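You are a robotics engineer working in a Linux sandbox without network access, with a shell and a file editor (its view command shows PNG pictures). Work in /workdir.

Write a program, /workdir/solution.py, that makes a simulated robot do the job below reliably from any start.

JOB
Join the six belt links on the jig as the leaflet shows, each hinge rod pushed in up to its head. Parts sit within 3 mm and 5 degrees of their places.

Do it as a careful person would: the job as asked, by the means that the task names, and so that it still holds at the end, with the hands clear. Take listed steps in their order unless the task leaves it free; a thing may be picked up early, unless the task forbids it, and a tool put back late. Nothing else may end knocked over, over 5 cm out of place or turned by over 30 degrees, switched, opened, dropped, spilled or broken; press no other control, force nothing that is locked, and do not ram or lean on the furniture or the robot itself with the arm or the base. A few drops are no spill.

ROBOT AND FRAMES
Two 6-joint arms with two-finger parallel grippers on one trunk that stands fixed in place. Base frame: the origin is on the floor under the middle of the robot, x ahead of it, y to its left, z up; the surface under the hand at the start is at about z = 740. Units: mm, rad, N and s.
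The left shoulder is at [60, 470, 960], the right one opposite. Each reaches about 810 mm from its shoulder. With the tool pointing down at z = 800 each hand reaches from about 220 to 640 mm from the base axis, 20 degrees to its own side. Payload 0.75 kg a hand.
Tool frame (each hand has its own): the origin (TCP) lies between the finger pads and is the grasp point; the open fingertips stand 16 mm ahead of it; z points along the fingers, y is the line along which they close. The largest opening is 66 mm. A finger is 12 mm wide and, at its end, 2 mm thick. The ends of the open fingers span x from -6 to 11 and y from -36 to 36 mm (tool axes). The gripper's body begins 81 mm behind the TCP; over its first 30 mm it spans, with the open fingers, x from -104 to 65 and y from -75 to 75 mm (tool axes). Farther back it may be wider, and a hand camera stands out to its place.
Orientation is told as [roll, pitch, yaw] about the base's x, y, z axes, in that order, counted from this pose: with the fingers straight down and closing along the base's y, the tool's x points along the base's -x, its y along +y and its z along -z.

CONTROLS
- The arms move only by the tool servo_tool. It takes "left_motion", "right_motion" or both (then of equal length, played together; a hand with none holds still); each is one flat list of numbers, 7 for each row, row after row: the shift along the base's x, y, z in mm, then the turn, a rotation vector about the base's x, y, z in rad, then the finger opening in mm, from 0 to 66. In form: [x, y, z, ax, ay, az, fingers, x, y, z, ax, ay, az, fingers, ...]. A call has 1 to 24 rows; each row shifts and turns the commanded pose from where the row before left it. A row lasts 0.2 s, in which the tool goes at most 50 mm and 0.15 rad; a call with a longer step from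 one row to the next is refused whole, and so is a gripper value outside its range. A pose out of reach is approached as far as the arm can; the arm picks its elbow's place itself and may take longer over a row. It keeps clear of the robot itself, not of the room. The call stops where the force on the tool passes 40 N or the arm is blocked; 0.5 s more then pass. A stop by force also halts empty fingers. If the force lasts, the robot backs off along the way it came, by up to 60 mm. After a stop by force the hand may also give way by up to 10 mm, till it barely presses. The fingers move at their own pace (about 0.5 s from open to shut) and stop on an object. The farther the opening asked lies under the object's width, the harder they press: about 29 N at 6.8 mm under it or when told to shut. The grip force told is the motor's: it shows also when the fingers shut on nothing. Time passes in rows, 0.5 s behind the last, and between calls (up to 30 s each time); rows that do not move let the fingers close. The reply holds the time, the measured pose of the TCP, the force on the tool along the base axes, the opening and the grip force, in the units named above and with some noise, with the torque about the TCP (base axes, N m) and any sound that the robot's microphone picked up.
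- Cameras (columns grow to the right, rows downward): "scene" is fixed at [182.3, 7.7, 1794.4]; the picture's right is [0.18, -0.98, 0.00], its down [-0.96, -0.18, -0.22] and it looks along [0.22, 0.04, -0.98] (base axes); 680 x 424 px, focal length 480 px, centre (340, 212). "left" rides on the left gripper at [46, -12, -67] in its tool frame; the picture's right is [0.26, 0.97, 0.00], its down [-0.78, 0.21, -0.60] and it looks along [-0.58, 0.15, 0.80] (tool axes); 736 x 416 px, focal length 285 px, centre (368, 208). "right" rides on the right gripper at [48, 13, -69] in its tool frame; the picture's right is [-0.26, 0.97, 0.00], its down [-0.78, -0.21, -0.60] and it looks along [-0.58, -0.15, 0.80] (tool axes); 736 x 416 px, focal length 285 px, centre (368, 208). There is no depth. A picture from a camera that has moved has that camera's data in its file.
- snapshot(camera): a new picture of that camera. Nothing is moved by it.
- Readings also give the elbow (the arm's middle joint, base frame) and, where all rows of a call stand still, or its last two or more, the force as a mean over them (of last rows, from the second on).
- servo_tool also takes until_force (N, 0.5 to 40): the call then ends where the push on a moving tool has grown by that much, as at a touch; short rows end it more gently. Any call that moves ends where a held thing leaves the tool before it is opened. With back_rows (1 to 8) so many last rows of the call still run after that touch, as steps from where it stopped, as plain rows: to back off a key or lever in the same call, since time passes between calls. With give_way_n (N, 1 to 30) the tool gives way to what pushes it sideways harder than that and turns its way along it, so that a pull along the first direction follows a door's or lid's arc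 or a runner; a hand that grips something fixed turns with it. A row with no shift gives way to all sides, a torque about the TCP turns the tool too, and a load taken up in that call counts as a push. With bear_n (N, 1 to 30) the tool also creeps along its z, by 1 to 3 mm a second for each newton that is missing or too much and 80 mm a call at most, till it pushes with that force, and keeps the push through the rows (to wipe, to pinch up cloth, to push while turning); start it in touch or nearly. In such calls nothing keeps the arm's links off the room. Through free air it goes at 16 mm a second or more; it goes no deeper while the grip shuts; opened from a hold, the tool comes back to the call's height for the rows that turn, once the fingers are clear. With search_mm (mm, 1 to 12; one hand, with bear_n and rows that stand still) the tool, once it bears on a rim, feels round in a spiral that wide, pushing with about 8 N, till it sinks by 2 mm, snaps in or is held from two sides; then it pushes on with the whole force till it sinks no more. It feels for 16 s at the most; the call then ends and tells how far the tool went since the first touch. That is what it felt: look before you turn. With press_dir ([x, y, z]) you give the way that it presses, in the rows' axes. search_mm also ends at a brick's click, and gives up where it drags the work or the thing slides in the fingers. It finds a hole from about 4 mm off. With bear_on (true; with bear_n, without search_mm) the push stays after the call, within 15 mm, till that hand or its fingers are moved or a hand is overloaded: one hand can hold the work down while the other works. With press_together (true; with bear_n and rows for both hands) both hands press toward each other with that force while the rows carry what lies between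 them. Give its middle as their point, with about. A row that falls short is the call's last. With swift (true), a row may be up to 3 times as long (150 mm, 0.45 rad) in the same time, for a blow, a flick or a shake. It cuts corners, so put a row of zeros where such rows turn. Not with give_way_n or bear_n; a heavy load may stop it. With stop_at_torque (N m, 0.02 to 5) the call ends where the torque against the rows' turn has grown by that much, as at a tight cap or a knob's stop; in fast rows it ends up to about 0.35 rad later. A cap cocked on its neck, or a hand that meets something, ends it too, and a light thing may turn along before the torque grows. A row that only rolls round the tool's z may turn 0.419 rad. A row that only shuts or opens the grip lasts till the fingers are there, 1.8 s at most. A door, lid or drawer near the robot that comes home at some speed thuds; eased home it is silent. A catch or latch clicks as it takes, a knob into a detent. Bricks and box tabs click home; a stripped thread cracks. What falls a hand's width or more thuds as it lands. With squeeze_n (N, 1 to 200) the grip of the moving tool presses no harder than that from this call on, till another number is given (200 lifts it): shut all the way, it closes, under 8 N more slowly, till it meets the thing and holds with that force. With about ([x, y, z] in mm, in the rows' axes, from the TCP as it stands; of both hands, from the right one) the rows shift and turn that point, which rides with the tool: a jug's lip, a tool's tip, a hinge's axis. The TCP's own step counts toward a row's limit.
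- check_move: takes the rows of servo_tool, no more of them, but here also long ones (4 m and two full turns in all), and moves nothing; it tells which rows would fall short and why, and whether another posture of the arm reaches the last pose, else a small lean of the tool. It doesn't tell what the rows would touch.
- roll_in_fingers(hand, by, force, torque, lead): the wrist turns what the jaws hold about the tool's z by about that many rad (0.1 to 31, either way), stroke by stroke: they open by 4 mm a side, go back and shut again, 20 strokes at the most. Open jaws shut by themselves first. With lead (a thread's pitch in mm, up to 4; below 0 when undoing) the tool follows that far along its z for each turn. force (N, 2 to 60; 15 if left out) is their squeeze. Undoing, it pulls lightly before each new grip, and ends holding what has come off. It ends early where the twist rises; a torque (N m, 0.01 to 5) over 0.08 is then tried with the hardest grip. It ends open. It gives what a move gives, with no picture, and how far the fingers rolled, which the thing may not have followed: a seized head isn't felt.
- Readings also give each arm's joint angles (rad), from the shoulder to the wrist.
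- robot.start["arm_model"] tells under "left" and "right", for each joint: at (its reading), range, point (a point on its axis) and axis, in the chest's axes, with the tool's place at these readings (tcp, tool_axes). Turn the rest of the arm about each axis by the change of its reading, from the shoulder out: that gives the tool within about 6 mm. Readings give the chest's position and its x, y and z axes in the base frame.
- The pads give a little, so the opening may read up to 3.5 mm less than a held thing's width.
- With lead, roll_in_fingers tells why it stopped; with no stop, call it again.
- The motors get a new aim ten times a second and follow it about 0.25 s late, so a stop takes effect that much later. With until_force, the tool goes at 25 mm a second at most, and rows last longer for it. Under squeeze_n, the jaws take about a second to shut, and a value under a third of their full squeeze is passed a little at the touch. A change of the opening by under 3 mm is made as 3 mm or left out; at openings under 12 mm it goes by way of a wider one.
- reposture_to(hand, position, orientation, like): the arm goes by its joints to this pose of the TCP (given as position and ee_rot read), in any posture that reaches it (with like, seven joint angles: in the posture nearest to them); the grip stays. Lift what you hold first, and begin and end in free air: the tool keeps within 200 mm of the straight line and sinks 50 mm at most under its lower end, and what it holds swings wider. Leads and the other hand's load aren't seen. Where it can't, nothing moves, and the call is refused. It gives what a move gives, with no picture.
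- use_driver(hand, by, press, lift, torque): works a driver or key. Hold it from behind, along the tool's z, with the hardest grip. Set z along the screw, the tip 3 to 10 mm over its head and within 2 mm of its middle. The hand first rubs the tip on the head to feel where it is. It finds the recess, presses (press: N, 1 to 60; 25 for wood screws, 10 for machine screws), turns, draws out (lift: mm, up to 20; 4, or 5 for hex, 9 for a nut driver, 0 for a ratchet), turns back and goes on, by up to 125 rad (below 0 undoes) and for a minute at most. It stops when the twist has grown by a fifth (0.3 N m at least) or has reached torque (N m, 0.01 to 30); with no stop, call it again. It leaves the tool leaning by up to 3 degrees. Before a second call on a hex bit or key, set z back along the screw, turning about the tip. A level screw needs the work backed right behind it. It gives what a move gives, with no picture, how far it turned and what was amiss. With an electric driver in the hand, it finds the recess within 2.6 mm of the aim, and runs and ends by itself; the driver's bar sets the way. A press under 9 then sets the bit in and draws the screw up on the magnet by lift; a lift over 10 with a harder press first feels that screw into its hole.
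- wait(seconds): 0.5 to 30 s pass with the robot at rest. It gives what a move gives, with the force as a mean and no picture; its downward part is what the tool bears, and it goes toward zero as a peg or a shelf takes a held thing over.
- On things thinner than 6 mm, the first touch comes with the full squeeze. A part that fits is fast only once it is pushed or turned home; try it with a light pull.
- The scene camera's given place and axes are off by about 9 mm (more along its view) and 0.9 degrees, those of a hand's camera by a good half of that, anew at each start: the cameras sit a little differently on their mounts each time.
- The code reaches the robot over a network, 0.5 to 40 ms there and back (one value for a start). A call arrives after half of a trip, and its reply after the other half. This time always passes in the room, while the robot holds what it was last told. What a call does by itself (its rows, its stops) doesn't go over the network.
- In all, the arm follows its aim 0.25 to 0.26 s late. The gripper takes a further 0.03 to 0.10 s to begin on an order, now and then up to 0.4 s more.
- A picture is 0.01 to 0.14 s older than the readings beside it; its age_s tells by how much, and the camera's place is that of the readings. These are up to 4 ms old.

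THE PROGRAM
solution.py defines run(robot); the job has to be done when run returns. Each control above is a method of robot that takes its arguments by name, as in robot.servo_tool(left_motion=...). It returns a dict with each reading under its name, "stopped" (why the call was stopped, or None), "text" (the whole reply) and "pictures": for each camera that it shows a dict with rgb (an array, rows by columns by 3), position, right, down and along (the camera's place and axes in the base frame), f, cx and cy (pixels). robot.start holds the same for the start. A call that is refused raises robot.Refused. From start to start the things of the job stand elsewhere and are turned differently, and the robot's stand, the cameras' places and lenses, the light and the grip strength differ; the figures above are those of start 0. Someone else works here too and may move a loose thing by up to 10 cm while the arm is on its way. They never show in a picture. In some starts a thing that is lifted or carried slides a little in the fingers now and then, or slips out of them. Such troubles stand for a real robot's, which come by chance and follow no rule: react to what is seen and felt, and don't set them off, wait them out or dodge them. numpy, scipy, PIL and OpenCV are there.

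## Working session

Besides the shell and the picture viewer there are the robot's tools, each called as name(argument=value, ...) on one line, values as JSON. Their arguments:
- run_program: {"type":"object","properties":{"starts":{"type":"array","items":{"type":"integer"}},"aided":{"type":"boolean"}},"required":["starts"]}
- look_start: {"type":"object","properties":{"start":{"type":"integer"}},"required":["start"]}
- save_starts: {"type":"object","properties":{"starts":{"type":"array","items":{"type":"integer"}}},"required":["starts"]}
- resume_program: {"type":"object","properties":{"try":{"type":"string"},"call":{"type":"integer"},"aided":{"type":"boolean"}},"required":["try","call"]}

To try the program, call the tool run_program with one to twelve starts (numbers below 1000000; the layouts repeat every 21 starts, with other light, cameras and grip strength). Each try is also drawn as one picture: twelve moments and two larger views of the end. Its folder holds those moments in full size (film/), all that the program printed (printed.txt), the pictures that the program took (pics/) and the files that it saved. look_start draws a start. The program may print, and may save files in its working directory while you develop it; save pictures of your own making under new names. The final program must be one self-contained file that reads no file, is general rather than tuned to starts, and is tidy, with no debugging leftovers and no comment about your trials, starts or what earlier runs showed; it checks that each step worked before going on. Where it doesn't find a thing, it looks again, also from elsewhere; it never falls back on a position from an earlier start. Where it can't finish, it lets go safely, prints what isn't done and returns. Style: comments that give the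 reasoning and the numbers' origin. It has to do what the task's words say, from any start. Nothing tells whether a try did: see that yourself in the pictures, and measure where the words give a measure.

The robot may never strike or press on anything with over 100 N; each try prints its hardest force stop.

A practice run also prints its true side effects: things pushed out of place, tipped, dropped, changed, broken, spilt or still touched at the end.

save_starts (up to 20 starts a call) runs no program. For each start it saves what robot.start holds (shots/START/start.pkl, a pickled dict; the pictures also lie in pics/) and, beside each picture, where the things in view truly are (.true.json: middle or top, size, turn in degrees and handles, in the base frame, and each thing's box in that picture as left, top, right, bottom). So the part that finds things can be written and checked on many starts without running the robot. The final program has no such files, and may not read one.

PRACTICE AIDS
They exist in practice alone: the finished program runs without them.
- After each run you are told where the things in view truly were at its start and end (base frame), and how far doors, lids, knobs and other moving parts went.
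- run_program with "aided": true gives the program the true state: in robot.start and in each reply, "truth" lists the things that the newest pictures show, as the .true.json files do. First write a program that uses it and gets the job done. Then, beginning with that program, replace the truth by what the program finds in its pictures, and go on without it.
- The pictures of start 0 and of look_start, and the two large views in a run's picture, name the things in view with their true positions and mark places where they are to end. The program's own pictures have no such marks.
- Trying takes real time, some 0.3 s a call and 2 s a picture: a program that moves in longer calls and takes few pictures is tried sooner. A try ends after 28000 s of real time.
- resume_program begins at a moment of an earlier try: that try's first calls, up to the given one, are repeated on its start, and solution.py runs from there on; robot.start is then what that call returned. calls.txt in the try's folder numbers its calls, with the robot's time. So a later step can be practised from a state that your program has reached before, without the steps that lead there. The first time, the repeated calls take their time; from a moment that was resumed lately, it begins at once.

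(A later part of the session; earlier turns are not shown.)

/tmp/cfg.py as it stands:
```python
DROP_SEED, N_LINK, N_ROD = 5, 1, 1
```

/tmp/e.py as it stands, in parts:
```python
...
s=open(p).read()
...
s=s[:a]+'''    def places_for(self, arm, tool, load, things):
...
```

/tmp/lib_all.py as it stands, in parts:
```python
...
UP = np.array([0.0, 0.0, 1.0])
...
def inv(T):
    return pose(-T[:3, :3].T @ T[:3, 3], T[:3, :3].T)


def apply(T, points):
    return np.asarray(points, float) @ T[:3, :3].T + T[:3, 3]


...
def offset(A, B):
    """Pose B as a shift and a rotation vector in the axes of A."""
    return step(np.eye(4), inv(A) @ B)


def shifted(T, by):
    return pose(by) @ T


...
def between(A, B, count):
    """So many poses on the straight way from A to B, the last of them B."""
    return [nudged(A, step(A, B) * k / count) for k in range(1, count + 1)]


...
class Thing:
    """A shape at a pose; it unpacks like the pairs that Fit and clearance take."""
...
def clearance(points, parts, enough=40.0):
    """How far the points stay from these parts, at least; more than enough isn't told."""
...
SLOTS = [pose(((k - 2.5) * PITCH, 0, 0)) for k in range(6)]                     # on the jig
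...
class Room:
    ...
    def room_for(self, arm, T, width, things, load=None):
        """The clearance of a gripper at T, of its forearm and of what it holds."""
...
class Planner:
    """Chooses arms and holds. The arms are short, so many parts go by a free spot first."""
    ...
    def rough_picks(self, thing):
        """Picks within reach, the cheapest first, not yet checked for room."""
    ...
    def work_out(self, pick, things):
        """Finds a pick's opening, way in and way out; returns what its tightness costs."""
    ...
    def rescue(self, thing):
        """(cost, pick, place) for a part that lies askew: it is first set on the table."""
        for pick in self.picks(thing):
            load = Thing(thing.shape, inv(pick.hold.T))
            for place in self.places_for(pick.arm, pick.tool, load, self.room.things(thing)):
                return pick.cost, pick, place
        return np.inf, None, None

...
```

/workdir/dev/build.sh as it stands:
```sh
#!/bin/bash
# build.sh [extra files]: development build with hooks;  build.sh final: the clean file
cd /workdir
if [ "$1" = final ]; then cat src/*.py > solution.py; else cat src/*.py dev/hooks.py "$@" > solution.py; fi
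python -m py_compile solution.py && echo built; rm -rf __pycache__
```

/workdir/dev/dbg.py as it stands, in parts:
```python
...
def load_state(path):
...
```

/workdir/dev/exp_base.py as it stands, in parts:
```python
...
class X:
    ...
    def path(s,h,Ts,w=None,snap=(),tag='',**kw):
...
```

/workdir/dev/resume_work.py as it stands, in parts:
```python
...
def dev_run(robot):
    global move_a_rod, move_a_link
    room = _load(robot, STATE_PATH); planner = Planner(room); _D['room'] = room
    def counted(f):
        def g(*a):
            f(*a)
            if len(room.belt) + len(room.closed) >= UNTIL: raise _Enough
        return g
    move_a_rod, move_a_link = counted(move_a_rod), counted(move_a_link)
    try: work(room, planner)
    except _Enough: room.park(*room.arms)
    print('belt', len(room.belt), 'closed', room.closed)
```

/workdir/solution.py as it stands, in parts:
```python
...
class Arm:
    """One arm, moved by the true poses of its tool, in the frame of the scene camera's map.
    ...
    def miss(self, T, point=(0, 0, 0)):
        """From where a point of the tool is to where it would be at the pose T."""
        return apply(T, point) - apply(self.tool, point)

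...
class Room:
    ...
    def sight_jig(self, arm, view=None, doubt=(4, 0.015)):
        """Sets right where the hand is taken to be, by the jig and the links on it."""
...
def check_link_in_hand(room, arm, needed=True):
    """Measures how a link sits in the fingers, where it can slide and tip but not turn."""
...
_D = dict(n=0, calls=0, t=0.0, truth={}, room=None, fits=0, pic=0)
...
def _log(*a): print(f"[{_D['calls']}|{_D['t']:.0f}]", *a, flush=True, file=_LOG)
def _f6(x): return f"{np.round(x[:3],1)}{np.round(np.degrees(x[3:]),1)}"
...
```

```bash
cd /workdir; grep -n "" runs/031_start224/log.txt | grep -v "learn\|merit" | sed -n '60,200p' | cut -c1-210
```

```text
67:[88|200]     approach left ok=True n=1 miss [-1.7 -0.4 -1.5] turn [-0.1 -0.  -0.1] lag [ -1.6   0.7 -18.8  -5.9  12.1   5. ] F [ 1.  -0.1  2.1]
68:[90|201]     fit45 check_link_in_hand sc 0.71 n 301 mv [-0.  -0.   0.1][ 0.1 -0.   0.1]
69:[90|201]     fit46 fitted sc 0.96 n 99 mv [0.  0.  0.1][0.1 0.  0. ]
70:[94|211]     approach left ok=True n=4 miss [-0.2  0.6 -0.4] turn [0.1 0.  0.2] lag [ -4.    1.1 -11.   -2.9   1.3   1.6] F [-0.2  0.1  1.7]
71:[97|217]     approach left ok=True n=1 miss [-1.7  0.2 -0.3] turn [-0.1  0.2 -0.2] lag [ -4.    1.1 -11.   -2.9   1.3   1.6] F [ 0.  -0.3  2. ]
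72:[99|218]     fit47 check_link_in_hand sc 0.72 n 302 mv [ 0.   0.  -0.1][-0.2  0.3 -0. ]
73:[99|218]     fit48 fitted sc 0.96 n 100 mv [-0.2  0.1 -0.2][-0.1  0.   0. ]
74:[100|221]     approach left ok=True n=1 miss [-1.1  1.2 -1.5] turn [ 0.2  0.1 -0.1] lag [ -4.    1.1 -11.   -2.9   1.3   1.6] F [ 0.6 -0.3  1.7]
75:[102|222]     fit49 check_link_in_hand sc 0.70 n 302 mv [ 0. -0.  0.][ 0.2 -0.1 -0. ]
76:[102|222]     fit50 fitted sc 0.94 n 104 mv [-0.   0.   0.1][ 0.1  0.  -0.1]
77:[104|227]     approach left ok=True n=2 miss [-0.5  0.4 -0.9] turn [ 0.3  0.2 -0.1] lag [-4.3 -0.4 -6.8 -5.7 -0.1  2.6] F [ 0.6 -1.1  1.6]
78:[106|230] MISHAP the link doesn't go down onto its teeth ['run', 'run', 'work', 'move_a_link', 'seat_link']
79:[112|238]     fit51 check_link_in_hand sc 0.69 n 295 mv [ 1.4 -0.2  2.8][ 0.7 -4.   0.5]
80:[112|238]     fit52 fitted sc 0.93 n 174 mv [-1.2  0.1  1. ][-0.1 -0.1  0. ]
81:[113|241]     approach left ok=True n=1 miss [-0.2 -2.1 -1.7] turn [-0.2  0.2 -0.5] lag [ 0.9  3.5 -1.5 -0.6 -7.1 -4.5] F [ 0.4 -0.8  2.1]
82:[115|244]     grip left 22.0 -> 21.8 miss before [ 0.5 -0.9 -2. ] F [-0.5  0.   2.8]
83:[120|259] SURVEY belt 0 hinged [] links [('b', 669, 527), ('b', 365, 230), ('b', 296, 574), ('y', 521, 295), ('w', 305, 361), ('w', 363, 127)] rods 5 spotted 0
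84:[120|259] TAKE blue left cost 0.1 at [364.6 230.4 740. ] lean 28 tip [ 0.   8.  20.3] w 22.0 slide [0. 0. 0.] way [-0. -0. -1.]
85:[126|283]     fit53 look_closely sc 0.72 n 273 mv [-0.9  0.1 -0.4][ 0.   0.1 -0.5]
86:[126|283]     fit54 <genexpr> sc 0.46 n 420 mv [0.  0.1 0. ][-0.  0.  0.]
87:[126|283]     fit55 <genexpr> sc 0.68 n 133 mv [-0.2  0.3  0.5][ 0.1  0.2 -0. ]
88:[127|285]     approach left ok=True n=1 miss [ 0.4 -0.  -1.8] turn [ 0.  -0.1  0.3] lag [  2.8 -19.4  29.8  -3.2 -47.1   9.9] F [2.  0.  2.7]
89:[129|286]     fit56 look_closely sc 0.70 n 352 mv [-0.1  0.6  0.4][ 0.  -0.1  0. ]
90:[129|286]     fit57 look_closely sc 0.71 n 624 mv [ 0.  -0.2 -0.1][-0.  0.  0.]
91:[130|289]     approach left ok=True n=1 miss [-0.5 -0.5 -1.2] turn [0.1 0.2 0. ] lag [  2.8 -19.4  29.8  -3.2 -47.1   9.9] F [ 1.  -1.3  2.1]
92:[133|293]     grip left 0 -> 3.9 miss before [ 0.1 -1.  -0.6] F [-0.1 -0.8  3.1]
93:[136|296]     fit58 check_link_in_hand sc 0.64 n 302 mv [ 0.3 -0.1  0.5][-0.9  0.2 -0.1]
94:[139|300] DROPPED blue [361.1 232.7 843.2] from goal [-107.4   53.4   58.2] opening 0.0
95:[139|300] MISHAP the left arm stopped: the held thing left the tool ['move_a_link', 'seat_link', 'travel', 'try_to_travel', 'go']
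96:[146|316] SURVEY belt 0 hinged [] links [('b', 669, 527), ('b', 362, 234), ('b', 296, 574), ('y', 521, 295), ('w', 305, 361), ('w', 363, 127)] rods 5 spotted 0
97:[151|334]     fit59 fitted sc 0.88 n 442 mv [ 0.6 -0.1 -1.1][-0.2 -0.1 -0.1]
99:[151|334]     fit60 strays blue views 1 starts 1 cpu 0 [363.1 235.  737.3] tilt 1 hd 1
100:[154|348] TAKE blue left cost 0.1 at [362.4 235.7 740. ] lean 28 tip [ 0.   8.  20.3] w 22.0 slide [0. 0. 0.] way [-0. -0. -1.]
101:[160|367]     fit61 look_closely sc 0.72 n 254 mv [ 1.2  2.7 -1.8][-0.2 -0.  -0.2]
102:[160|367]     fit62 <genexpr> sc 0.46 n 395 mv [ 0. -0. -0.][-0.1  0.1  0.1]
103:[160|367]     fit63 <genexpr> sc 0.67 n 114 mv [-0.3  0.3  0.6][-0.1  0.2  0.1]
104:[161|369]     approach left ok=True n=1 miss [ 0.1 -0.2 -0.3] turn [0.1 0.  0.1] lag [  1.4 -16.7  27.9  -4.4 -50.7  10. ] F [1.  0.6 2.4]
105:[163|370]     fit64 look_closely sc 0.68 n 355 mv [0.  0.1 0.4][0.2 0.  0. ]
106:[163|370]     fit65 look_closely sc 0.70 n 611 mv [-0.   0.1  0. ][ 0.1 -0.  -0. ]
107:[164|373]     approach left ok=True n=1 miss [-0.5 -0.7 -0.7] turn [0.1 0.2 0. ] lag [  1.4 -16.7  27.9  -4.4 -50.7  10. ] F [1.3 0.3 2.1]
108:[167|377]     grip left 0 -> 3.9 miss before [-0.5 -1.  -0.5] F [0.1 0.9 4.7]
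109:[170|379]     fit66 check_link_in_hand sc 0.63 n 302 mv [-0.2 -0.1  0.5][-0.9  0.  -0. ]
110:[176|394]     fit67 check_link_in_hand sc 0.70 n 302 mv [ 0.5  0.2 -0.4][-0.3 -0.  -0.5]
111:[176|394]     fit68 fitted sc 0.89 n 303 mv [ 1.2  1.  -0.7][-0.   0.5  0. ]
113:[179|401]     approach left ok=True n=2 miss [ 0.5 -0.3  0.4] turn [-0.1  0.2  0.4] lag [-5.7  2.3 -4.8 -1.4 -5.4  4.3] F [-0.1 -1.   2.1]
114:[181|402]     fit69 check_link_in_hand sc 0.72 n 303 mv [-0.2 -0.   0.2][0.  0.3 0.1]
115:[181|402]     fit70 fitted sc 0.96 n 104 mv [-0.2 -0.6 -0.6][ 0.   0.1 -0. ]
116:[184|410]     approach left ok=True n=3 miss [ 0.6  0.2 -0.5] turn [ 0.  -0.   0.2] lag [ 0.7  3.8 -9.3 -5.  -1.4  4.9] F [ 0.8 -1.   2.9]
117:[186|411]     fit71 check_link_in_hand sc 0.71 n 302 mv [-0.1 -0.1  0.1][-0.1 -0.1  0.2]
118:[186|411]     fit72 fitted sc 0.94 n 100 mv [-0.1  0.   0.3][-0.   0.1 -0.1]
119:[187|413]     approach left ok=True n=1 miss [-0.2 -0.7 -0.3] turn [ 0.  -0.  -0.2] lag [ 0.7  3.8 -9.3 -5.  -1.4  4.9] F [ 0.5 -1.6  1.4]
120:[189|417]     grip left 22.0 -> 21.8 miss before [-0.7 -0.3 -1.2] F [-1.4  0.5  2.9]
121:[192|420]     fit73 fitted sc 0.92 n 109 mv [ 0.1 -0.2 -0.6][-0.   0.1  0.1]
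122:[192|420]     fit74 seat_link sc 0.74 n 269 mv [-0.2  0.6 -1. ][0.1 0.2 0.1]
123:[196|433] SURVEY belt 1 hinged [] links [('b', 669, 527), ('b', 296, 574), ('y', 521, 295), ('w', 305, 361), ('w', 363, 127)] rods 5 spotted 0
124:[196|433] TAKE white left cost 0.1 at [362.7 126.8 740. ] lean 28 tip [ 0.   8.  35.3] w 22.0 slide [0. 0. 0.] way [-0. -0. -1.]
125:[202|459]     fit75 look_closely sc 0.77 n 260 mv [-0.5 -1.  -1.2][-0.2 -0.4  0.1]
126:[202|459]     fit76 <genexpr> sc 0.69 n 118 mv [-0.1  0.1 -0.2][0.2 0.1 0. ]
127:[202|459]     fit77 <genexpr> sc 0.47 n 410 mv [-0.2  0.2 -0.5][-0.3  0.1  0.1]
128:[203|461]     approach left ok=True n=1 miss [ 0.5 -0.4 -1.1] turn [ 0.1  0.1 -0.1] lag [  8.  -28.   30.7 -11.5 -40.4  -0.7] F [-0.1 -1.5  1.6]
129:[205|462]     fit78 look_closely sc 0.77 n 310 mv [ 0.2  0.3 -0.1][-0.2  0.   0. ]
130:[205|462]     fit79 look_closely sc 0.74 n 570 mv [-0.1 -0.  -0.1][ 0.  -0.1  0. ]
131:[206|465]     approach left ok=True n=1 miss [ 0.6 -0.3 -1.2] turn [ 0.6  0.2 -0.3] lag [  8.  -28.   30.7 -11.5 -40.4  -0.7] F [ 0.3 -1.3  2.8]
132:[209|469]     grip left 0 -> 4.0 miss before [ 1.  -0.7 -0.2] F [-1.   1.2  4.2]
133:[212|471]     fit80 check_link_in_hand sc 0.73 n 346 mv [ 0.6  0.1 -0.7][-0.1 -0.4 -0.1]
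134:[216|479]     fit81 check_link_in_hand sc 0.73 n 346 mv [ 0.  -0.1 -0.1][0.  0.1 0. ]
135:[216|479]     fit82 fitted sc 0.82 n 500 mv [-1.   0.8 -0.2][-0.3  0.1  0.1]
137:[220|487]     approach left ok=True n=2 miss [ 0.1  0.1 -0.1] turn [ 0.  -0.   0.1] lag [ -1.2  -5.9  -5.8 -13.1  -0.7  16.6] F [-0.2 -2.1  1.7]
138:[222|488]     fit83 check_link_in_hand sc 0.74 n 346 mv [ 0.1  0.  -0.1][ 0.  -0.2 -0. ]
139:[222|488]     fit84 fitted sc 0.72 n 364 mv [ 0.1 -0.4 -0.1][ 0.1 -0.1  0. ]
141:[223|490]     approach left ok=True n=1 miss [0.6 0.7 0. ] turn [ 0.1 -0.2  0.1] lag [ -1.2  -5.9  -5.8 -13.1  -0.7  16.6] F [ 0.1 -1.2  1.5]
142:[225|491]     fit85 check_link_in_hand sc 0.72 n 346 mv [-0.1 -0.   0.1][0.  0.1 0.1]
143:[225|491]     fit86 fitted sc 0.71 n 399 mv [-0.2  0.4 -0. ][ 0.  -0.1  0.1]
145:[227|497]     approach left ok=True n=2 miss [0.3 0.1 0.9] turn [-0.2 -0.1  0.3] lag [-0.8 -7.  -3.  -9.7 -1.2 14.7] F [1.3 0.2 1.6]
146:[229|501]     grip left 22.0 -> 22.0 miss before [-0.5  0.4 -1.5] F [0.4 0.  0.4]
147:[232|504]     fit87 fitted sc 0.75 n 368 mv [ 0.5 -0.2 -0.2][ 0.   0.  -0.1]
149:[232|504]     fit88 seat_link sc 0.78 n 231 mv [ 0.4 -0.2  0.1][-0.6  0.4 -0.4]
150:[236|518] SURVEY belt 2 hinged [] links [('b', 669, 527), ('b', 296, 574), ('y', 521, 295), ('w', 305, 361)] rods 5 spotted 0
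151:[236|518] TAKE blue left cost 0.4 at [668.8 527.  740. ] lean 35 tip [ 0.   0.  20.9] w 22.0 slide [0. 0. 0.] way [-0. -0. -1.]
152:[241|535]     fit89 look_closely sc 0.76 n 288 mv [7.1 0.8 1.3][-0.1 -0.2 -0.1]
153:[241|535]     fit90 <genexpr> sc 0.47 n 423 mv [ 0.1  0.1 -0.2][ 0.5 -0.1  0.1]
154:[241|535]     fit91 <genexpr> sc 0.71 n 149 mv [0.  0.2 0.2][-0.1  0.1 -0.2]
155:[243|540]     approach left ok=True n=2 miss [-0.1 -1.6 -0.2] turn [-0.1 -0.  -0.3] lag [ -4.4 -18.7  16.8   7.7 -26.4  10.3] F [-0.2  0.7  2.1]
156:[245|541]     fit92 look_closely sc 0.68 n 379 mv [ 0.   0.4 -0. ][ 0.  -0.   0.1]
157:[245|541]     fit93 look_closely sc 0.71 n 666 mv [ 0.  -0.3 -0.1][-0.2 -0.1 -0.1]
158:[246|544]     approach left ok=True n=1 miss [-0.1 -0.3 -0.5] turn [-0.   0.1 -0.3] lag [ -4.4 -18.7  16.8   7.7 -26.4  10.3] F [2.1 1.  1.7]
159:[250|548]     grip left 0 -> 3.9 miss before [0.3 0.3 0.5] F [-9.3 -2.1  3.2]
160:[253|551]     fit94 check_link_in_hand sc 0.72 n 309 mv [-0.6  0.  -0.5][-0.8  0.3 -0.3]
161:[258|565]     fit95 check_link_in_hand sc 0.74 n 340 mv [ 6.8 -0.   8.1][0.6 4.6 0.1]
162:[258|565]     fit96 fitted sc 0.78 n 743 mv [ 3.7 -5.  -0.7][-0.3  0.5 -0. ]
164:[261|572]     approach left ok=True n=2 miss [ 0.9  0.1 -0.3] turn [-0.  -0.2  0.3] lag [-4.9 -6.6  0.6 -7.1 -5.8  8.6] F [-0.2 -0.3  0.8]
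165:[263|572]     fit97 check_link_in_hand sc 0.74 n 339 mv [ 0. -0.  0.][-0.   0.1  0.1]
166:[263|572]     fit98 fitted sc 0.74 n 401 mv [-0.2 -0.3 -0.1][ 0.1 -0.1  0.1]
168:[264|575]     approach left ok=True n=1 miss [1.1 0.4 0.7] turn [-0.2 -0.1  0.2] lag [-4.9 -6.6  0.6 -7.1 -5.8  8.6] F [ 0.7 -0.8  1.9]
169:[266|576]     fit99 check_link_in_hand sc 0.73 n 340 mv [-0. -0.  0.][ 0.  -0.1 -0. ]
170:[266|576]     fit100 fitted sc 0.73 n 430 mv [0.1 0.2 0.2][ 0. -0. -0.]
172:[270|586] STOPPED stopped in row 10 (left hand): the held thing left the tool; the commanded pose is now the measured one
173:[270|586] MISHAP the left arm stopped: stopped in row 10 (left hand): the held thing left the tool; the commanded pose is now the measured one ['<genexpr>', 'lower_into_slot', '_app', 'approach', 'go']
174:[277|605] SURVEY belt 2 hinged [] links [('b', 296, 574), ('y', 521, 295), ('w', 305, 361)] rods 5 spotted 0
175:[282|624]     fit101 fitted sc 0.66 n 1211 mv [ 0.6 -0.6 -0.3][-0.2 -0.4  0.1]
177:[282|624]     fit102 strays blue views 1 starts 168 cpu 0 [467.2  78.7 782.9] tilt 0 hd 179
178:[290|653]     fit103 fitted sc 0.64 n 592 mv [ 0.8 -1.7  3. ][-0.1 -0.9 -0.1]
180:[290|653]     fit104 strays blue views 2 starts 1 cpu 0 [466.9  79.5 785.1] tilt 0 hd 179
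181:[293|667] TAKE blue left cost 0.7 at [296.3 574.3 740. ] lean 0 tip [ 0.  0. 18.] w 22.0 slide [0. 0. 0.] way [-0. -0. -1.]
182:[297|686]     fit105 look_closely sc 0.70 n 441 mv [-3.5  2.4 -1.1][-0.5 -0.5 -0. ]
183:[297|686]     fit106 <genexpr> sc 0.60 n 337 mv [ 0.  -0.  -0.1][ 0.7 -0.1 -0. ]
184:[297|686]     fit107 <genexpr> sc 0.47 n 374 mv [-0.1  0.1  0.1][ 0.5 -0.  -0. ]
185:[299|691]     approach left ok=True n=2 miss [ 0.7 -0.6  0.2] turn [ 0.  -0.1  0. ] lag [  7.2  51.7  -8.   20.6 -40.2   0.8] F [0.6 1.2 2.9]
186:[301|692]     fit108 look_closely sc 0.74 n 372 mv [0.5 0.  0. ][0.7 1.  0.2]
187:[301|692]     fit109 look_closely sc 0.68 n 810 mv [-0.3  0.  -0.2][ 0.3 -0.7 -0.2]
188:[302|695]     approach left ok=True n=1 miss [-0.   0.6 -0.1] turn [ 0.1 -0.3  0.6] lag [  7.2  51.7  -8.   20.6 -40.2   0.8] F [ 0.6 -0.6  2.3]
189:[306|699]     grip left 0 -> 3.9 miss before [ 0.8  1.6 -0.1] F [-0.1 -0.5  7.6]
190:[309|702]     fit110 check_link_in_hand sc 0.70 n 285 mv [-2.   0.1 -0.9][-0.3  1.  -0.4]
191:[314|715]     fit111 check_link_in_hand sc 0.76 n 283 mv [ 0.2  0.  -0.1][ 0.4 -0.4  0.3]
192:[314|715]     fit112 fitted sc 0.73 n 578 mv [-1.4 -5.1 -1.3][-0.   0.9  0.2]
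194:[316|719]     approach left ok=True n=1 miss [-1.8 -1.5  1.3] turn [ 0.3  0.1 -0.4] lag [  2.    2.5  13.6  -1.  -17.8   6.4] F [ 4.9 -4.7  9.9]
195:[318|720]     fit113 check_link_in_hand sc 0.75 n 284 mv [ 0.1 -0.   0. ][ 0.   0.2 -0.2]
196:[318|720]     fit114 fitted sc 0.76 n 628 mv [ 0.4 -0.1 -0.1][ 0.  -0.2 -0. ]
198:[323|732] STOPPED stopped in row 10 (left hand): the force on the tool passed its limit at 46 N (the readings are from after the stop); the commanded pose is now the measured one
199:[323|732] MISHAP the left arm stopped: stopped in row 10 (left hand): the force on the tool passed its limit at 46 N (the readings are from after the stop); the commanded pose is now the measured one ['<gen
200:[329|740]     fit115 check_link_in_hand sc 0.74 n 287 mv [0.4 0.  2.1][-0.1  0.6  0.1]
201:[329|740]     fit116 fitted sc 0.76 n 196 mv [-0.2 -0.3  0.9][-0.4 -0.1 -0.3]
202:[331|745]     approach left ok=True n=2 miss [-0.2  0.2 -0.1] turn [-0.3 -0.  -0. ] lag [ -3.    6.8 -15.7   1.2   6.7  -4.8] F [-0.1 -0.7  0.9]
203:[333|748]     grip left 22.0 -> 21.8 miss before [-0.1 -0.1 -2.2] F [ 3.7 -4.7 -0.8]
204:[339|767] SURVEY belt 2 hinged [] links [('b', 341, -8), ('y', 521, 295), ('w', 305, 361)] rods 5 spotted 0
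205:[344|786]     fit117 fitted sc 0.65 n 1149 mv [ 1.2 -0.4 -1.1][ 0.1 -0.5  0.4]
207:[344|786]     fit118 strays blue views 1 starts 168 cpu 0 [467.5  78.4 783. ] tilt 0 hd 179
208:[352|815]     fit119 fitted sc 0.64 n 593 mv [ 0.5 -1.3  2.5][-0.1 -0.7 -0.1]
210:[352|815]     fit120 strays blue views 2 starts 1 cpu 0 [467.3  79.1 785.2] tilt 0 hd 179
211:[355|829] TAKE blue left cost 0.1 at [341.4  -7.9 740. ] lean 28 tip [ 0.   8.  20.3] w 22.0 slide [0. 0. 0.] way [-0. -0. -1.]
212:[361|859]     fit121 look_closely sc 0.74 n 281 mv [-0.4  0.5 -2.2][0.6 0.2 0.2]
213:[361|859]     fit122 <genexpr> sc 0.48 n 429 mv [ 0.1  0.1 -0. ][0.1 0.  0.1]
214:[361|859]     fit123 <genexpr> sc 0.69 n 141 mv [-0.   0.   0.1][0.1 0.1 0. ]
215:[362|861]     approach left ok=True n=1 miss [-1.  -0.8  1.1] turn [ 0.1 -0.2 -0.3] lag [ -6.5   5.6  -6.9   9.5   1.7 -12.8] F [ 0.  -0.3  3.1]
216:[364|862]     fit124 look_closely sc 0.67 n 356 mv [-0.2 -0.2  0.3][-0.1 -0.2 -0. ]
217:[364|862]     fit125 look_closely sc 0.67 n 637 mv [0.  0.4 0.1][0.1 0.1 0. ]
218:[365|865]     approach left ok=True n=1 miss [-1.3 -0.1  0.3] turn [ 0.  -0.2 -0. ] lag [ -6.5   5.6  -6.9   9.5   1.7 -12.8] F [ 0.3 -0.9  2. ]
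219:[371|872]     grip left 0 -> 3.9 miss before [ 1.8 -0.3  1.8] F [-1.   3.1  0.5]
220:[374|874]     fit126 check_link_in_hand sc 0.67 n 298 mv [-3.2  0.1 -1. ][-0.5 -0.3 -0.3]
221:[378|879]     fit127 check_link_in_hand sc 0.71 n 300 mv [ 2.1 -0.   3.1][-0.6 -1.3 -0.3]
222:[378|879]     fit128 fitted sc 0.72 n 622 mv [-1.7 -0.3 -0.7][-0.3  0.2 -0.3]
```

```bash
cd /workdir && grep -n "" runs/031_start224/log.txt | grep -v "learn\|merit\|genexpr> sc" | sed -n '12,62p' | cut -c1-190; echo ...; grep -n "TAKE\|MISHAP\|SURVEY\|strays" runs/031_start224/log.txt | tail -42 | cut -c1-170; ls runs/031_start224 | grep state | tr '\n' ' '
```

```text
36:[42|118] SURVEY belt 0 hinged [] links [('b', 413, 497), ('b', 669, 527), ('b', 296, 574), ('y', 521, 295), ('w', 305, 361), ('w', 363, 127)] rods 5 spotted 0
37:[42|118] TAKE blue left cost 0.1 at [412.8 497.1 740. ] lean 28 tip [ 0.   8.  20.3] w 22.0 slide [0. 0. 0.] way [-0. -0. -1.]
38:[47|138]     fit27 look_closely sc 0.71 n 253 mv [ 2.3 -0.  -2.3][ 0.1  0.1 -0.8]
41:[48|140]     approach left ok=True n=1 miss [-1.2 -1.3 -1.4] turn [-0.1  0.2 -0. ] lag [ 12.6  -6.4  -3.9  -7.8 -19.5   5. ] F [ 0.6 -0.4  2.5]
42:[50|141]     fit30 look_closely sc 0.69 n 359 mv [ 0.5 -0.1  0.5][-0.4 -0.   0.2]
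43:[50|141]     fit31 look_closely sc 0.67 n 613 mv [-0.1  0.2 -0.3][-0.1  0.1  0.1]
44:[52|147]     approach left ok=True n=2 miss [-0.5 -1.9 -0.2] turn [-0.   0.1 -0.3] lag [  9.3  -6.6   0.8  -6.8 -24.8   6.5] F [ 0.9 -0.7  1.8]
45:[56|151]     grip left 0 -> 3.9 miss before [-0.2 -1.9  0.1] F [0.1 0.6 5.5]
46:[59|154]     fit32 check_link_in_hand sc 0.69 n 301 mv [ 0.6 -0.  -1.3][-1.1  0.2 -0.2]
47:[64|163]     fit33 check_link_in_hand sc 0.71 n 299 mv [1.  0.  2.1][-0.1 -1.9 -0.3]
48:[64|163]     fit34 fitted sc 0.90 n 303 mv [-0.1 -2.6 -0.6][-0.4  0.4  0.1]
50:[66|167]     approach left ok=True n=1 miss [-1.1 -0.5 -0.7] turn [-0.   0.1 -0. ] lag [ -1.8   1.3 -21.1  -0.8  13.    1.6] F [-0.1 -1.   2.3]
51:[68|168]     fit35 check_link_in_hand sc 0.69 n 300 mv [ 0.  -0.  -0.1][0. 0. 0.]
52:[68|168]     fit36 fitted sc 0.96 n 101 mv [ 0.3 -0.2 -0.1][-0.   0.1 -0. ]
53:[69|171]     approach left ok=True n=1 miss [-1.7 -0.5 -1.2] turn [-0.3  0.2 -0. ] lag [ -1.8   1.3 -21.1  -0.8  13.    1.6] F [ 0.1 -0.6  3. ]
54:[71|172]     fit37 check_link_in_hand sc 0.70 n 299 mv [0. 0. 0.][-0.  -0.1 -0. ]
55:[71|172]     fit38 fitted sc 0.96 n 99 mv [-0.  -0.3  0. ][ 0.   0.1 -0. ]
56:[73|177]     approach left ok=True n=2 miss [ 0.1  0.3 -0.9] turn [-0.  -0.1 -0.1] lag [ -1.6   0.7 -18.8  -5.9  12.1   5. ] F [-0.3 -0.7  3.2]
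57:[76|183]     approach left ok=True n=1 miss [-1.   0.7 -1.7] turn [-0.2 -0.   0.1] lag [ -1.6   0.7 -18.8  -5.9  12.1   5. ] F [0.  0.  1.9]
58:[78|184]     fit39 check_link_in_hand sc 0.69 n 301 mv [-0.1 -0.   0.1][0.  0.1 0. ]
59:[78|184]     fit40 fitted sc 0.91 n 102 mv [-0.2 -0.1 -0.2][-0.   0.1  0. ]
60:[79|187]     approach left ok=True n=1 miss [-1.1 -0.6 -0.6] turn [-0.1  0.  -0.3] lag [ -1.6   0.7 -18.8  -5.9  12.1   5. ] F [-0.2 -0.3  3.4]
61:[81|188]     fit41 check_link_in_hand sc 0.70 n 301 mv [ 0. -0.  0.][-0.  0.  0.]
62:[81|188]     fit42 fitted sc 0.94 n 99 mv [-0.2  0.1  0.1][-0.  0. -0.]
63:[82|190]     approach left ok=True n=1 miss [-0.4  0.6 -0.9] turn [ 0.  -0.1  0.1] lag [ -1.6   0.7 -18.8  -5.9  12.1   5. ] F [ 0.1 -0.5  2.6]
64:[85|196]     approach left ok=True n=1 miss [-1.5 -0.2 -1.6] turn [-0.1 -0.  -0.3] lag [ -1.6   0.7 -18.8  -5.9  12.1   5. ] F [ 0.4 -0.1  2.5]
65:[87|197]     fit43 check_link_in_hand sc 0.71 n 300 mv [ 0.   0.  -0.1][-0.2  0.2 -0. ]
66:[87|197]     fit44 fitted sc 0.95 n 104 mv [ 0.  -0.1  0.1][-0.1  0.   0. ]
67:[88|200]     approach left ok=True n=1 miss [-1.7 -0.4 -1.5] turn [-0.1 -0.  -0.1] lag [ -1.6   0.7 -18.8  -5.9  12.1   5. ] F [ 1.  -0.1  2.1]
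68:[90|201]     fit45 check_link_in_hand sc 0.71 n 301 mv [-0.  -0.   0.1][ 0.1 -0.   0.1]
69:[90|201]     fit46 fitted sc 0.96 n 99 mv [0.  0.  0.1][0.1 0.  0. ]
70:[94|211]     approach left ok=True n=4 miss [-0.2  0.6 -0.4] turn [0.1 0.  0.2] lag [ -4.    1.1 -11.   -2.9   1.3   1.6] F [-0.2  0.1  1.7]
71:[97|217]     approach left ok=True n=1 miss [-1.7  0.2 -0.3] turn [-0.1  0.2 -0.2] lag [ -4.    1.1 -11.   -2.9   1.3   1.6] F [ 0.  -0.3  2. ]
72:[99|218]     fit47 check_link_in_hand sc 0.72 n 302 mv [ 0.   0.  -0.1][-0.2  0.3 -0. ]
73:[99|218]     fit48 fitted sc 0.96 n 100 mv [-0.2  0.1 -0.2][-0.1  0.   0. ]
74:[100|221]     approach left ok=True n=1 miss [-1.1  1.2 -1.5] turn [ 0.2  0.1 -0.1] lag [ -4.    1.1 -11.   -2.9   1.3   1.6] F [ 0.6 -0.3  1.7]
75:[102|222]     fit49 check_link_in_hand sc 0.70 n 302 mv [ 0. -0.  0.][ 0.2 -0.1 -0. ]
76:[102|222]     fit50 fitted sc 0.94 n 104 mv [-0.   0.   0.1][ 0.1  0.  -0.1]
77:[104|227]     approach left ok=True n=2 miss [-0.5  0.4 -0.9] turn [ 0.3  0.2 -0.1] lag [-4.3 -0.4 -6.8 -5.7 -0.1  2.6] F [ 0.6 -1.1  1.6]
78:[106|230] MISHAP the link doesn't go down onto its teeth ['run', 'run', 'work', 'move_a_link', 'seat_link']
79:[112|238]     fit51 check_link_in_hand sc 0.69 n 295 mv [ 1.4 -0.2  2.8][ 0.7 -4.   0.5]
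80:[112|238]     fit52 fitted sc 0.93 n 174 mv [-1.2  0.1  1. ][-0.1 -0.1  0. ]
81:[113|241]     approach left ok=True n=1 miss [-0.2 -2.1 -1.7] turn [-0.2  0.2 -0.5] lag [ 0.9  3.5 -1.5 -0.6 -7.1 -4.5] F [ 0.4 -0.8  2.1]
82:[115|244]     grip left 22.0 -> 21.8 miss before [ 0.5 -0.9 -2. ] F [-0.5  0.   2.8]
83:[120|259] SURVEY belt 0 hinged [] links [('b', 669, 527), ('b', 365, 230), ('b', 296, 574), ('y', 521, 295), ('w', 305, 361), ('w', 363, 127)] rods 5 spotted 0
84:[120|259] TAKE blue left cost 0.1 at [364.6 230.4 740. ] lean 28 tip [ 0.   8.  20.3] w 22.0 slide [0. 0. 0.] way [-0. -0. -1.]
85:[126|283]     fit53 look_closely sc 0.72 n 273 mv [-0.9  0.1 -0.4][ 0.   0.1 -0.5]
88:[127|285]     approach left ok=True n=1 miss [ 0.4 -0.  -1.8] turn [ 0.  -0.1  0.3] lag [  2.8 -19.4  29.8  -3.2 -47.1   9.9] F [2.  0.  2.7]
89:[129|286]     fit56 look_closely sc 0.70 n 352 mv [-0.1  0.6  0.4][ 0.  -0.1  0. ]
90:[129|286]     fit57 look_closely sc 0.71 n 624 mv [ 0.  -0.2 -0.1][-0.  0.  0.]
91:[130|289]     approach left ok=True n=1 miss [-0.5 -0.5 -1.2] turn [0.1 0.2 0. ] lag [  2.8 -19.4  29.8  -3.2 -47.1   9.9] F [ 1.  -1.3  2.1]
...
204:[339|767] SURVEY belt 2 hinged [] links [('b', 341, -8), ('y', 521, 295), ('w', 305, 361)] rods 5 spotted 0
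207:[344|786]     fit118 strays blue views 1 starts 168 cpu 0 [467.5  78.4 783. ] tilt 0 hd 179
210:[352|815]     fit120 strays blue views 2 starts 1 cpu 0 [467.3  79.1 785.2] tilt 0 hd 179
211:[355|829] TAKE blue left cost 0.1 at [341.4  -7.9 740. ] lean 28 tip [ 0.   8.  20.3] w 22.0 slide [0. 0. 0.] way [-0. -0. -1.]
229:[389|900] MISHAP the left arm stopped: stopped in row 10 (left hand): the force on the tool passed its limit at 40 N (the readings are from after the stop); the comma
234:[404|932] SURVEY belt 2 hinged [] links [('b', 365, 44), ('y', 521, 295), ('w', 305, 361)] rods 5 spotted 0
237:[409|951]     fit134 strays blue views 1 starts 1 cpu 0 [362.9  41.8 735.6] tilt 1 hd -0
238:[409|951]     fit135 strays blue views 1 starts 168 cpu 0 [467.5  78.6 783.3] tilt 1 hd 179
241:[417|981]     fit137 strays blue views 2 starts 1 cpu 0 [467.4  79.2 785.1] tilt 0 hd 179
242:[420|994] TAKE blue left cost 0.1 at [365.2  43.8 740. ] lean 28 tip [ 0.   8.  20.3] w 22.0 slide [0. 0. 0.] way [-0. -0. -1.]
260:[453|1064] MISHAP the left arm stopped: stopped in row 10 (left hand): the force on the tool passed its limit at 40 N (the readings are from after the stop); the comm
266:[468|1097] SURVEY belt 2 hinged [] links [('b', 365, 138), ('y', 521, 295), ('w', 305, 361)] rods 5 spotted 0
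269:[473|1116]     fit151 strays blue views 1 starts 252 cpu 0 [467.5  78.5 783.2] tilt 1 hd -1
272:[481|1146]     fit153 strays blue views 2 starts 1 cpu 0 [467.3  79.1 785.1] tilt 0 hd -1
273:[484|1160] TAKE blue left cost 0.1 at [364.9 137.6 740. ] lean 28 tip [ 0.   8.  20.3] w 22.0 slide [0. 0. 0.] way [-0. -0. -1.]
291:[518|1232] MISHAP the left arm stopped: stopped in row 10 (left hand): the force on the tool passed its limit at 40 N (the readings are from after the stop); the comm
297:[534|1265] SURVEY belt 2 hinged [] links [('b', 364, 92), ('y', 521, 295), ('w', 305, 361)] rods 5 spotted 0
300:[539|1284]     fit167 strays blue views 1 starts 168 cpu 21 [467.6  78.4 783. ] tilt 0 hd 179
303:[547|1335]     fit169 strays blue views 2 starts 1 cpu 1 [467.5  79.1 785.2] tilt 0 hd 179
304:[550|1349] TAKE blue left cost 0.1 at [364.4  92.2 740. ] lean 28 tip [ 0.   8.  20.3] w 22.0 slide [0. 0. 0.] way [-0. -0. -1.]
322:[581|1422] MISHAP the left arm stopped: stopped in row 10 (left hand): the force on the tool passed its limit at 40 N (the readings are from after the stop); the comm
327:[588|1433] MISHAP the left arm stopped: stopped in row 8 (left hand): the held thing left the tool; the commanded pose is now the measured one ['free_the_hands', 'set
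328:[596|1453] SURVEY belt 2 hinged [] links [('b', 364, -6), ('y', 521, 295), ('w', 305, 361)] rods 5 spotted 0
331:[601|1474]     fit183 strays blue views 1 starts 1 cpu 0 [364.6  -7.2 738. ] tilt 1 hd -0
332:[601|1474]     fit184 strays blue views 1 starts 120 cpu 14 [469.8  79.1 782.5] tilt 1 hd -1
335:[604|1495]     fit186 strays blue views 2 starts 1 cpu 0 [467.4  78.9 785. ] tilt 0 hd -1
337:[605|1497] MISHAP the left arm stopped: out of reach ['check_lost', 'look_for', 'look_at', 'try_to_travel', 'go']
338:[612|1512] SURVEY belt 2 hinged [] links [('b', 364, -6), ('y', 521, 295), ('w', 305, 361)] rods 5 spotted 0
341:[617|1534]     fit188 strays blue views 1 starts 1 cpu 0 [364.5  -7.3 738.2] tilt 1 hd -0
342:[617|1534]     fit189 strays blue views 1 starts 252 cpu 27 [469.1  78.9 783.3] tilt 1 hd -1
345:[620|1566]     fit191 strays blue views 2 starts 1 cpu 0 [467.4  78.9 784.6] tilt 0 hd -1
348:[623|1569]     fit193 strays blue views 1 starts 1 cpu 0 [362.5  -9.3 735.8] tilt 1 hd -0
349:[623|1569]     fit194 strays blue views 1 starts 168 cpu 0 [467.5  78.5 783.3] tilt 1 hd 179
352:[631|1599]     fit196 strays blue views 2 starts 1 cpu 1 [467.3  79.1 785.2] tilt 0 hd 179
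353:[634|1613] TAKE blue left cost 0.1 at [364.1  -6.7 740. ] lean 28 tip [ 0.   8.  20.3] w 22.0 slide [0. 0. 0.] way [-0. -0. -1.]
364:[655|1664] MISHAP the left arm stopped: stopped in row 4 (left hand): the held thing left the tool; the commanded pose is now the measured one ['move_a_link', 'seat_l
365:[662|1682] SURVEY belt 2 hinged [] links [('b', 387, -2), ('y', 521, 295), ('w', 305, 361)] rods 5 spotted 0
368:[667|1703]     fit204 strays blue views 1 starts 168 cpu 0 [386.   -6.  761.2] tilt 32 hd -30
371:[675|1734]     fit206 strays blue views 2 starts 1 cpu 1 [385.9  -5.1 762.4] tilt 32 hd -30
374:[683|1764]     fit208 strays blue views 1 starts 168 cpu 0 [467.2  78.7 783.4] tilt 0 hd -1
377:[691|1793]     fit210 strays blue views 2 starts 1 cpu 0 [467.1  79.5 785.2] tilt 0 hd -1
378:[694|1807] TAKE blue ASKEW left cost 0.1 at [385.9  -5.1 762.4] lean 60 tip [ 0.   8.  20.3] w 22.0 slide [0. 0. 0.] way [ 0.8 -0.4 -0.5]
state_106.pkl state_12.pkl state_120.pkl state_139.pkl state_146.pkl state_196.pkl state_236.pkl state_27.pkl state_270.pkl state_277.pkl state_323.pkl state_339.pkl state_389.pkl state_404.pkl state_42.pkl state_453.pkl state_468.pkl state_518.pkl state_534.pkl state_581.pkl state_588.pkl state_596.pkl state_605.pkl state_612.pkl state_655.pkl state_662.pkl 
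```

```bash
cd /workdir && cat > /tmp/b.py <<'E'
import sys; sys.path.insert(0,'dev')
from dbg import *
room=load_state('runs/031_start224/state_323.pkl'); P=Planner(room)
for a in room.arms: a.load=None
print([(t.shape.colour,t.T[:3,3].round(),t.askew) for t in room.loose], len(room.spotted), len(room.ghosts), len(room.lost))
print(room.jig.T@SLOTS[2])
for t in room.loose:
    if t.askew:
        print(offset(room.jig.T@SLOTS[2],t.T))
        things=room.things(t)
        rp=P.rough_picks(t); print(len(rp))
        for p in rp[:8]:
            print(p.arm.hand,p.cost,P.work_out(p,things),p.width,p.slide, room.room_for(p.arm,p.tool,22,things), room.room_for(p.arm,p.tool,4.4,things,Thing(t.shape,inv(p.hold.T))))
        print(P.rescue(t))
E
python /tmp/b.py; sed -n 1,3p runs/031_start224/calls.txt | cut -c1-300; sed -n 74,76p runs/031_start224/calls.txt | cut -c1-600
```

```text
[('yellow', array([521., 295., 740.]), False), ('white', array([305., 361., 740.]), False), ('orange', array([ 411., -299.,  769.]), False), ('orange', array([ 436., -183.,  769.]), False), ('orange', array([ 419., -261.,  769.]), False), ('orange', array([ 427., -222.,  769.]), False), ('orange', array([ 444., -144.,  769.]), False), ('blue', array([467.,  79., 785.]), True)] 1 0 0
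[[ -0.01   1.    -0.   467.15]
 [ -1.    -0.01   0.    79.26]
 [  0.     0.     1.   785.  ]
 [  0.     0.     0.     1.  ]]
[-0.2  -0.23  0.13 -0.01  0.   -3.14]
212
left 0.13869219055841228 inf 12.4 None 5.1768463151289765 -0.38880338305214934
left 0.20093414960113412 inf 12.4 None 5.17810618224626 -0.38880338305214934
left 0.20535885722507893 inf 12.4 None 5.214994683525958 -0.38880338305214934
left 0.2608652381980153 inf 12.4 None 5.1754096110231345 -0.38880338305214934
left 0.26760081626780075 inf 12.4 None 5.2162545506432565 -0.38880338305214934
left 0.327531904864682 inf 12.4 None 5.213557979420138 -0.38880338305214934
left 0.36558499331767513 inf 12.4 None 5.173946589079087 -0.38880338305214934
left 0.37546707480056707 inf 12.4 None 5.160280614443479 -0.38880338305214934
(inf, None, None)
1 4.0 s servo_tool
2 5.0 s wait
3 5.0 s snapshot
74 179.0 s servo_tool
75 180.7 s servo_tool
76 183.0 s servo_tool
```

```bash
cd /workdir && cat >> /tmp/b.py <<'E'
        p=rp[0]; load=Thing(t.shape,inv(p.hold.T)); out=shifted(p.tool,3*UP)
        print([round(room.room_for(p.arm,T,4.4,things,load),2) for T in [p.tool]+between(p.tool,out,3)+between(out,shifted(out,60*UP),5)])
        for o in things: print(o.shape.colour, [round(clearance(apply(shifted(t.T,h*UP),t.shape.skin),[o]),1) for h in (0,1,2,3,15,27,39)]) if clearance(apply(t.T,t.shape.skin),[o])<20 else None
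E
python /tmp/b.py | tail -5
```

```text
left 0.37546707480056707 inf 12.4 None 5.160280614443479 -0.38880338305214934
(inf, None, None)
[np.float64(-0.39), np.float64(-1.33), np.float64(-2.33), np.float64(-3.33), np.float64(1.19), np.float64(13.15), np.float64(15.4), np.float64(15.4), np.float64(15.4)]
None [np.float64(-0.3), np.float64(-1.3), np.float64(-2.3), np.float64(-3.3), np.float64(5.9), np.float64(17.9), np.float64(29.9)]
white [np.float64(-0.4), np.float64(-1.3), np.float64(-2.3), np.float64(-3.3), np.float64(1.2), np.float64(13.1), np.float64(15.4)]
```

```bash
cd /workdir && cat > /tmp/probe.py <<'E'
_go0 = Arm.go
def _go(s, path, pace=30.0, width=None):
    _go0(s, path, pace, width)
    if _sys._getframe(1).f_code.co_name == 'lower_into_slot' and pace == 3:
        room = _D['room']; seat = room.jig.T @ SLOTS[len(room.belt)]
        _log('   BOTTOM miss', s.miss(seat @ inv(s.load.T), s.load.T[:3, 3]), 'F', s.force, 'joint miss', (s.goal - s.angles) * 1000)
        if PROBE:
            v = check_link_in_hand(room, s); room.sight_jig(s, v, doubt=(1, 0.005))
            _log('   BOTTOM seen', _f6(offset(seat, s.tool @ s.load.T)), [(t['name'], t['middle']) for t in _D.get('last_truth') or [] if 'blue' in t['name']])
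Arm.go = _go
E
echo "STATE_PATH, UNTIL, PROBE = '/workdir/runs/031_start224/state_42.pkl', 1, True" > /tmp/cfg.py; dev/build.sh dev/resume_work.py /tmp/probe.py /tmp/cfg.py; sed -i 's/^    try: work(room, planner)$/    try:\n        if globals().get("PROBE"): move_a_link(room, planner)\n        work(room, planner)/' solution.py; tail -32 solution.py
```

```text
built
    return r
_run0 = run
def run(robot):
    t = _time.time(); r = _Robot(robot)
    try: globals().get('dev_run', _run0)(r)
    finally: _log('END real', round(_time.time() - t), 'cpu', round(_time.process_time()), 'pics', _D['pic'])
class _Enough(Exception): pass
def dev_run(robot):
    global move_a_rod, move_a_link
    room = _load(robot, STATE_PATH); planner = Planner(room); _D['room'] = room
    def counted(f):
        def g(*a):
            f(*a)
            if len(room.belt) + len(room.closed) >= UNTIL: raise _Enough
        return g
    move_a_rod, move_a_link = counted(move_a_rod), counted(move_a_link)
    try:
        if globals().get("PROBE"): move_a_link(room, planner)
        work(room, planner)
    except _Enough: room.park(*room.arms)
    print('belt', len(room.belt), 'closed', room.closed)
_go0 = Arm.go
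def _go(s, path, pace=30.0, width=None):
    _go0(s, path, pace, width)
    if _sys._getframe(1).f_code.co_name == 'lower_into_slot' and pace == 3:
        room = _D['room']; seat = room.jig.T @ SLOTS[len(room.belt)]
        _log('   BOTTOM miss', s.miss(seat @ inv(s.load.T), s.load.T[:3, 3]), 'F', s.force, 'joint miss', (s.goal - s.angles) * 1000)
        if PROBE:
            v = check_link_in_hand(room, s); room.sight_jig(s, v, doubt=(1, 0.005))
            _log('   BOTTOM seen', _f6(offset(seat, s.tool @ s.load.T)), [(t['name'], t['middle']) for t in _D.get('last_truth') or [] if 'blue' in t['name']])
Arm.go = _go
STATE_PATH, UNTIL, PROBE = '/workdir/runs/031_start224/state_42.pkl', 1, True
```

resume_program(try="031_start224", call=42, aided=true)

```text
start 224: the program crashed; ended at 181 s after 38 calls; force stops 0; side effects: bt link2 is still touched; picture: runs/032_start224/film.png
truly, at the start (base frame, mm): blue belt link middle [299.0, 583.0, 754.0], turned 125.0 degrees; white flight link middle [311.0, 368.0, 765.0], turned 93.0 degrees; blue belt link middle [419.0, 507.0, 754.0], turned 69.0 degrees; yellow marker link middle [531.0, 305.0, 754.0], turned 160.0 degrees; white flight link middle [373.0, 132.0, 765.0], turned 2.0 degrees; blue belt link middle [677.0, 542.0, 754.0], turned -142.0 degrees; hinge rod middle [492.0, -147.0, 769.0], turned -101.0 degrees; hinge rod middle [484.0, -187.0, 769.0], turned -101.0 degrees; hinge rod middle [476.0, -226.0, 769.0], turned -101.0 degrees; hinge rod middle [469.0, -265.0, 769.0], turned -101.0 degrees; hinge rod middle [461.0, -305.0, 769.0], turned -101.0 degrees; notched rod rest middle [486.0, -228.0, 755.0], turned -101.0 degrees; leaflet middle [740.0, 117.0, 873.0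], turned -92.0 degrees
truly, at the end (base frame, mm): white flight link middle [311.0, 368.0, 765.0], turned 93.0 degrees; blue belt link middle [480.0, 185.0, 800.0], turned -90.0 degrees; yellow marker link middle [531.0, 305.0, 754.0], turned 160.0 degrees; white flight link middle [373.0, 132.0, 765.0], turned 2.0 degrees; blue belt link middle [677.0, 542.0, 754.0], turned -142.0 degrees; hinge rod middle [492.0, -147.0, 769.0], turned -101.0 degrees; hinge rod middle [484.0, -187.0, 769.0], turned -101.0 degrees; hinge rod middle [476.0, -226.0, 769.0], turned -101.0 degrees; hinge rod middle [469.0, -265.0, 769.0], turned -101.0 degrees; hinge rod middle [461.0, -305.0, 769.0], turned -101.0 degrees; leaflet middle [740.0, 117.0, 873.0], turned -92.0 degrees; notched rod rest middle [486.0, -228.0, 755.0], turned -101.0 degrees
Traceback (most recent call last):
  File "solution.py", line 2536, in run
    try: globals().get('dev_run', _run0)(r)
         ~~~~~~~~~~~~~~~~~~~~~~~~~~~~~~~^^^
  File "solution.py", line 2549, in dev_run
    if globals().get("PROBE"): move_a_link(room, planner)
                               ~~~~~~~~~~~^^^^^^^^^^^^^^^
  File "solution.py", line 2544, in g
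    f(*a)
    ~^^^^
  File "solution.py", line 2071, in move_a_link
    seat_link(room, pick.arm)
    ~~~~~~~~~^^^^^^^^^^^^^^^^
  File "solution.py", line 2045, in seat_link
    if not any(lower_into_slot(room, arm, seat) for _ in range(4)):
           ~~~^^^^^^^^^^^^^^^^^^^^^^^^^^^^^^^^^^^^^^^^^^^^^^^^^^^^
  File "solution.py", line 2045, in <genexpr>
    if not any(lower_into_slot(room, arm, seat) for _ in range(4)):
               ~~~~~~~~~~~~~~~^^^^^^^^^^^^^^^^^
  File "solution.py", line 2021, in lower_into_slot
    arm.go([shifted(tool, -1.5 * UP)], pace=3)
    ~~~~~~^^^^^^^^^^^^^^^^^^^^^^^^^^^^^^^^^^^^
  File "solution.py", line 2561, in _go
    _log('   BOTTOM seen', _f6(offset(seat, s.tool @ s.load.T)), [(t['name'], t['middle']) for t in _D.get('last_truth') or [] if 'blue' in t['name']])
                                                                              ~^^^^^^^^^^
KeyError: 'middle'
```

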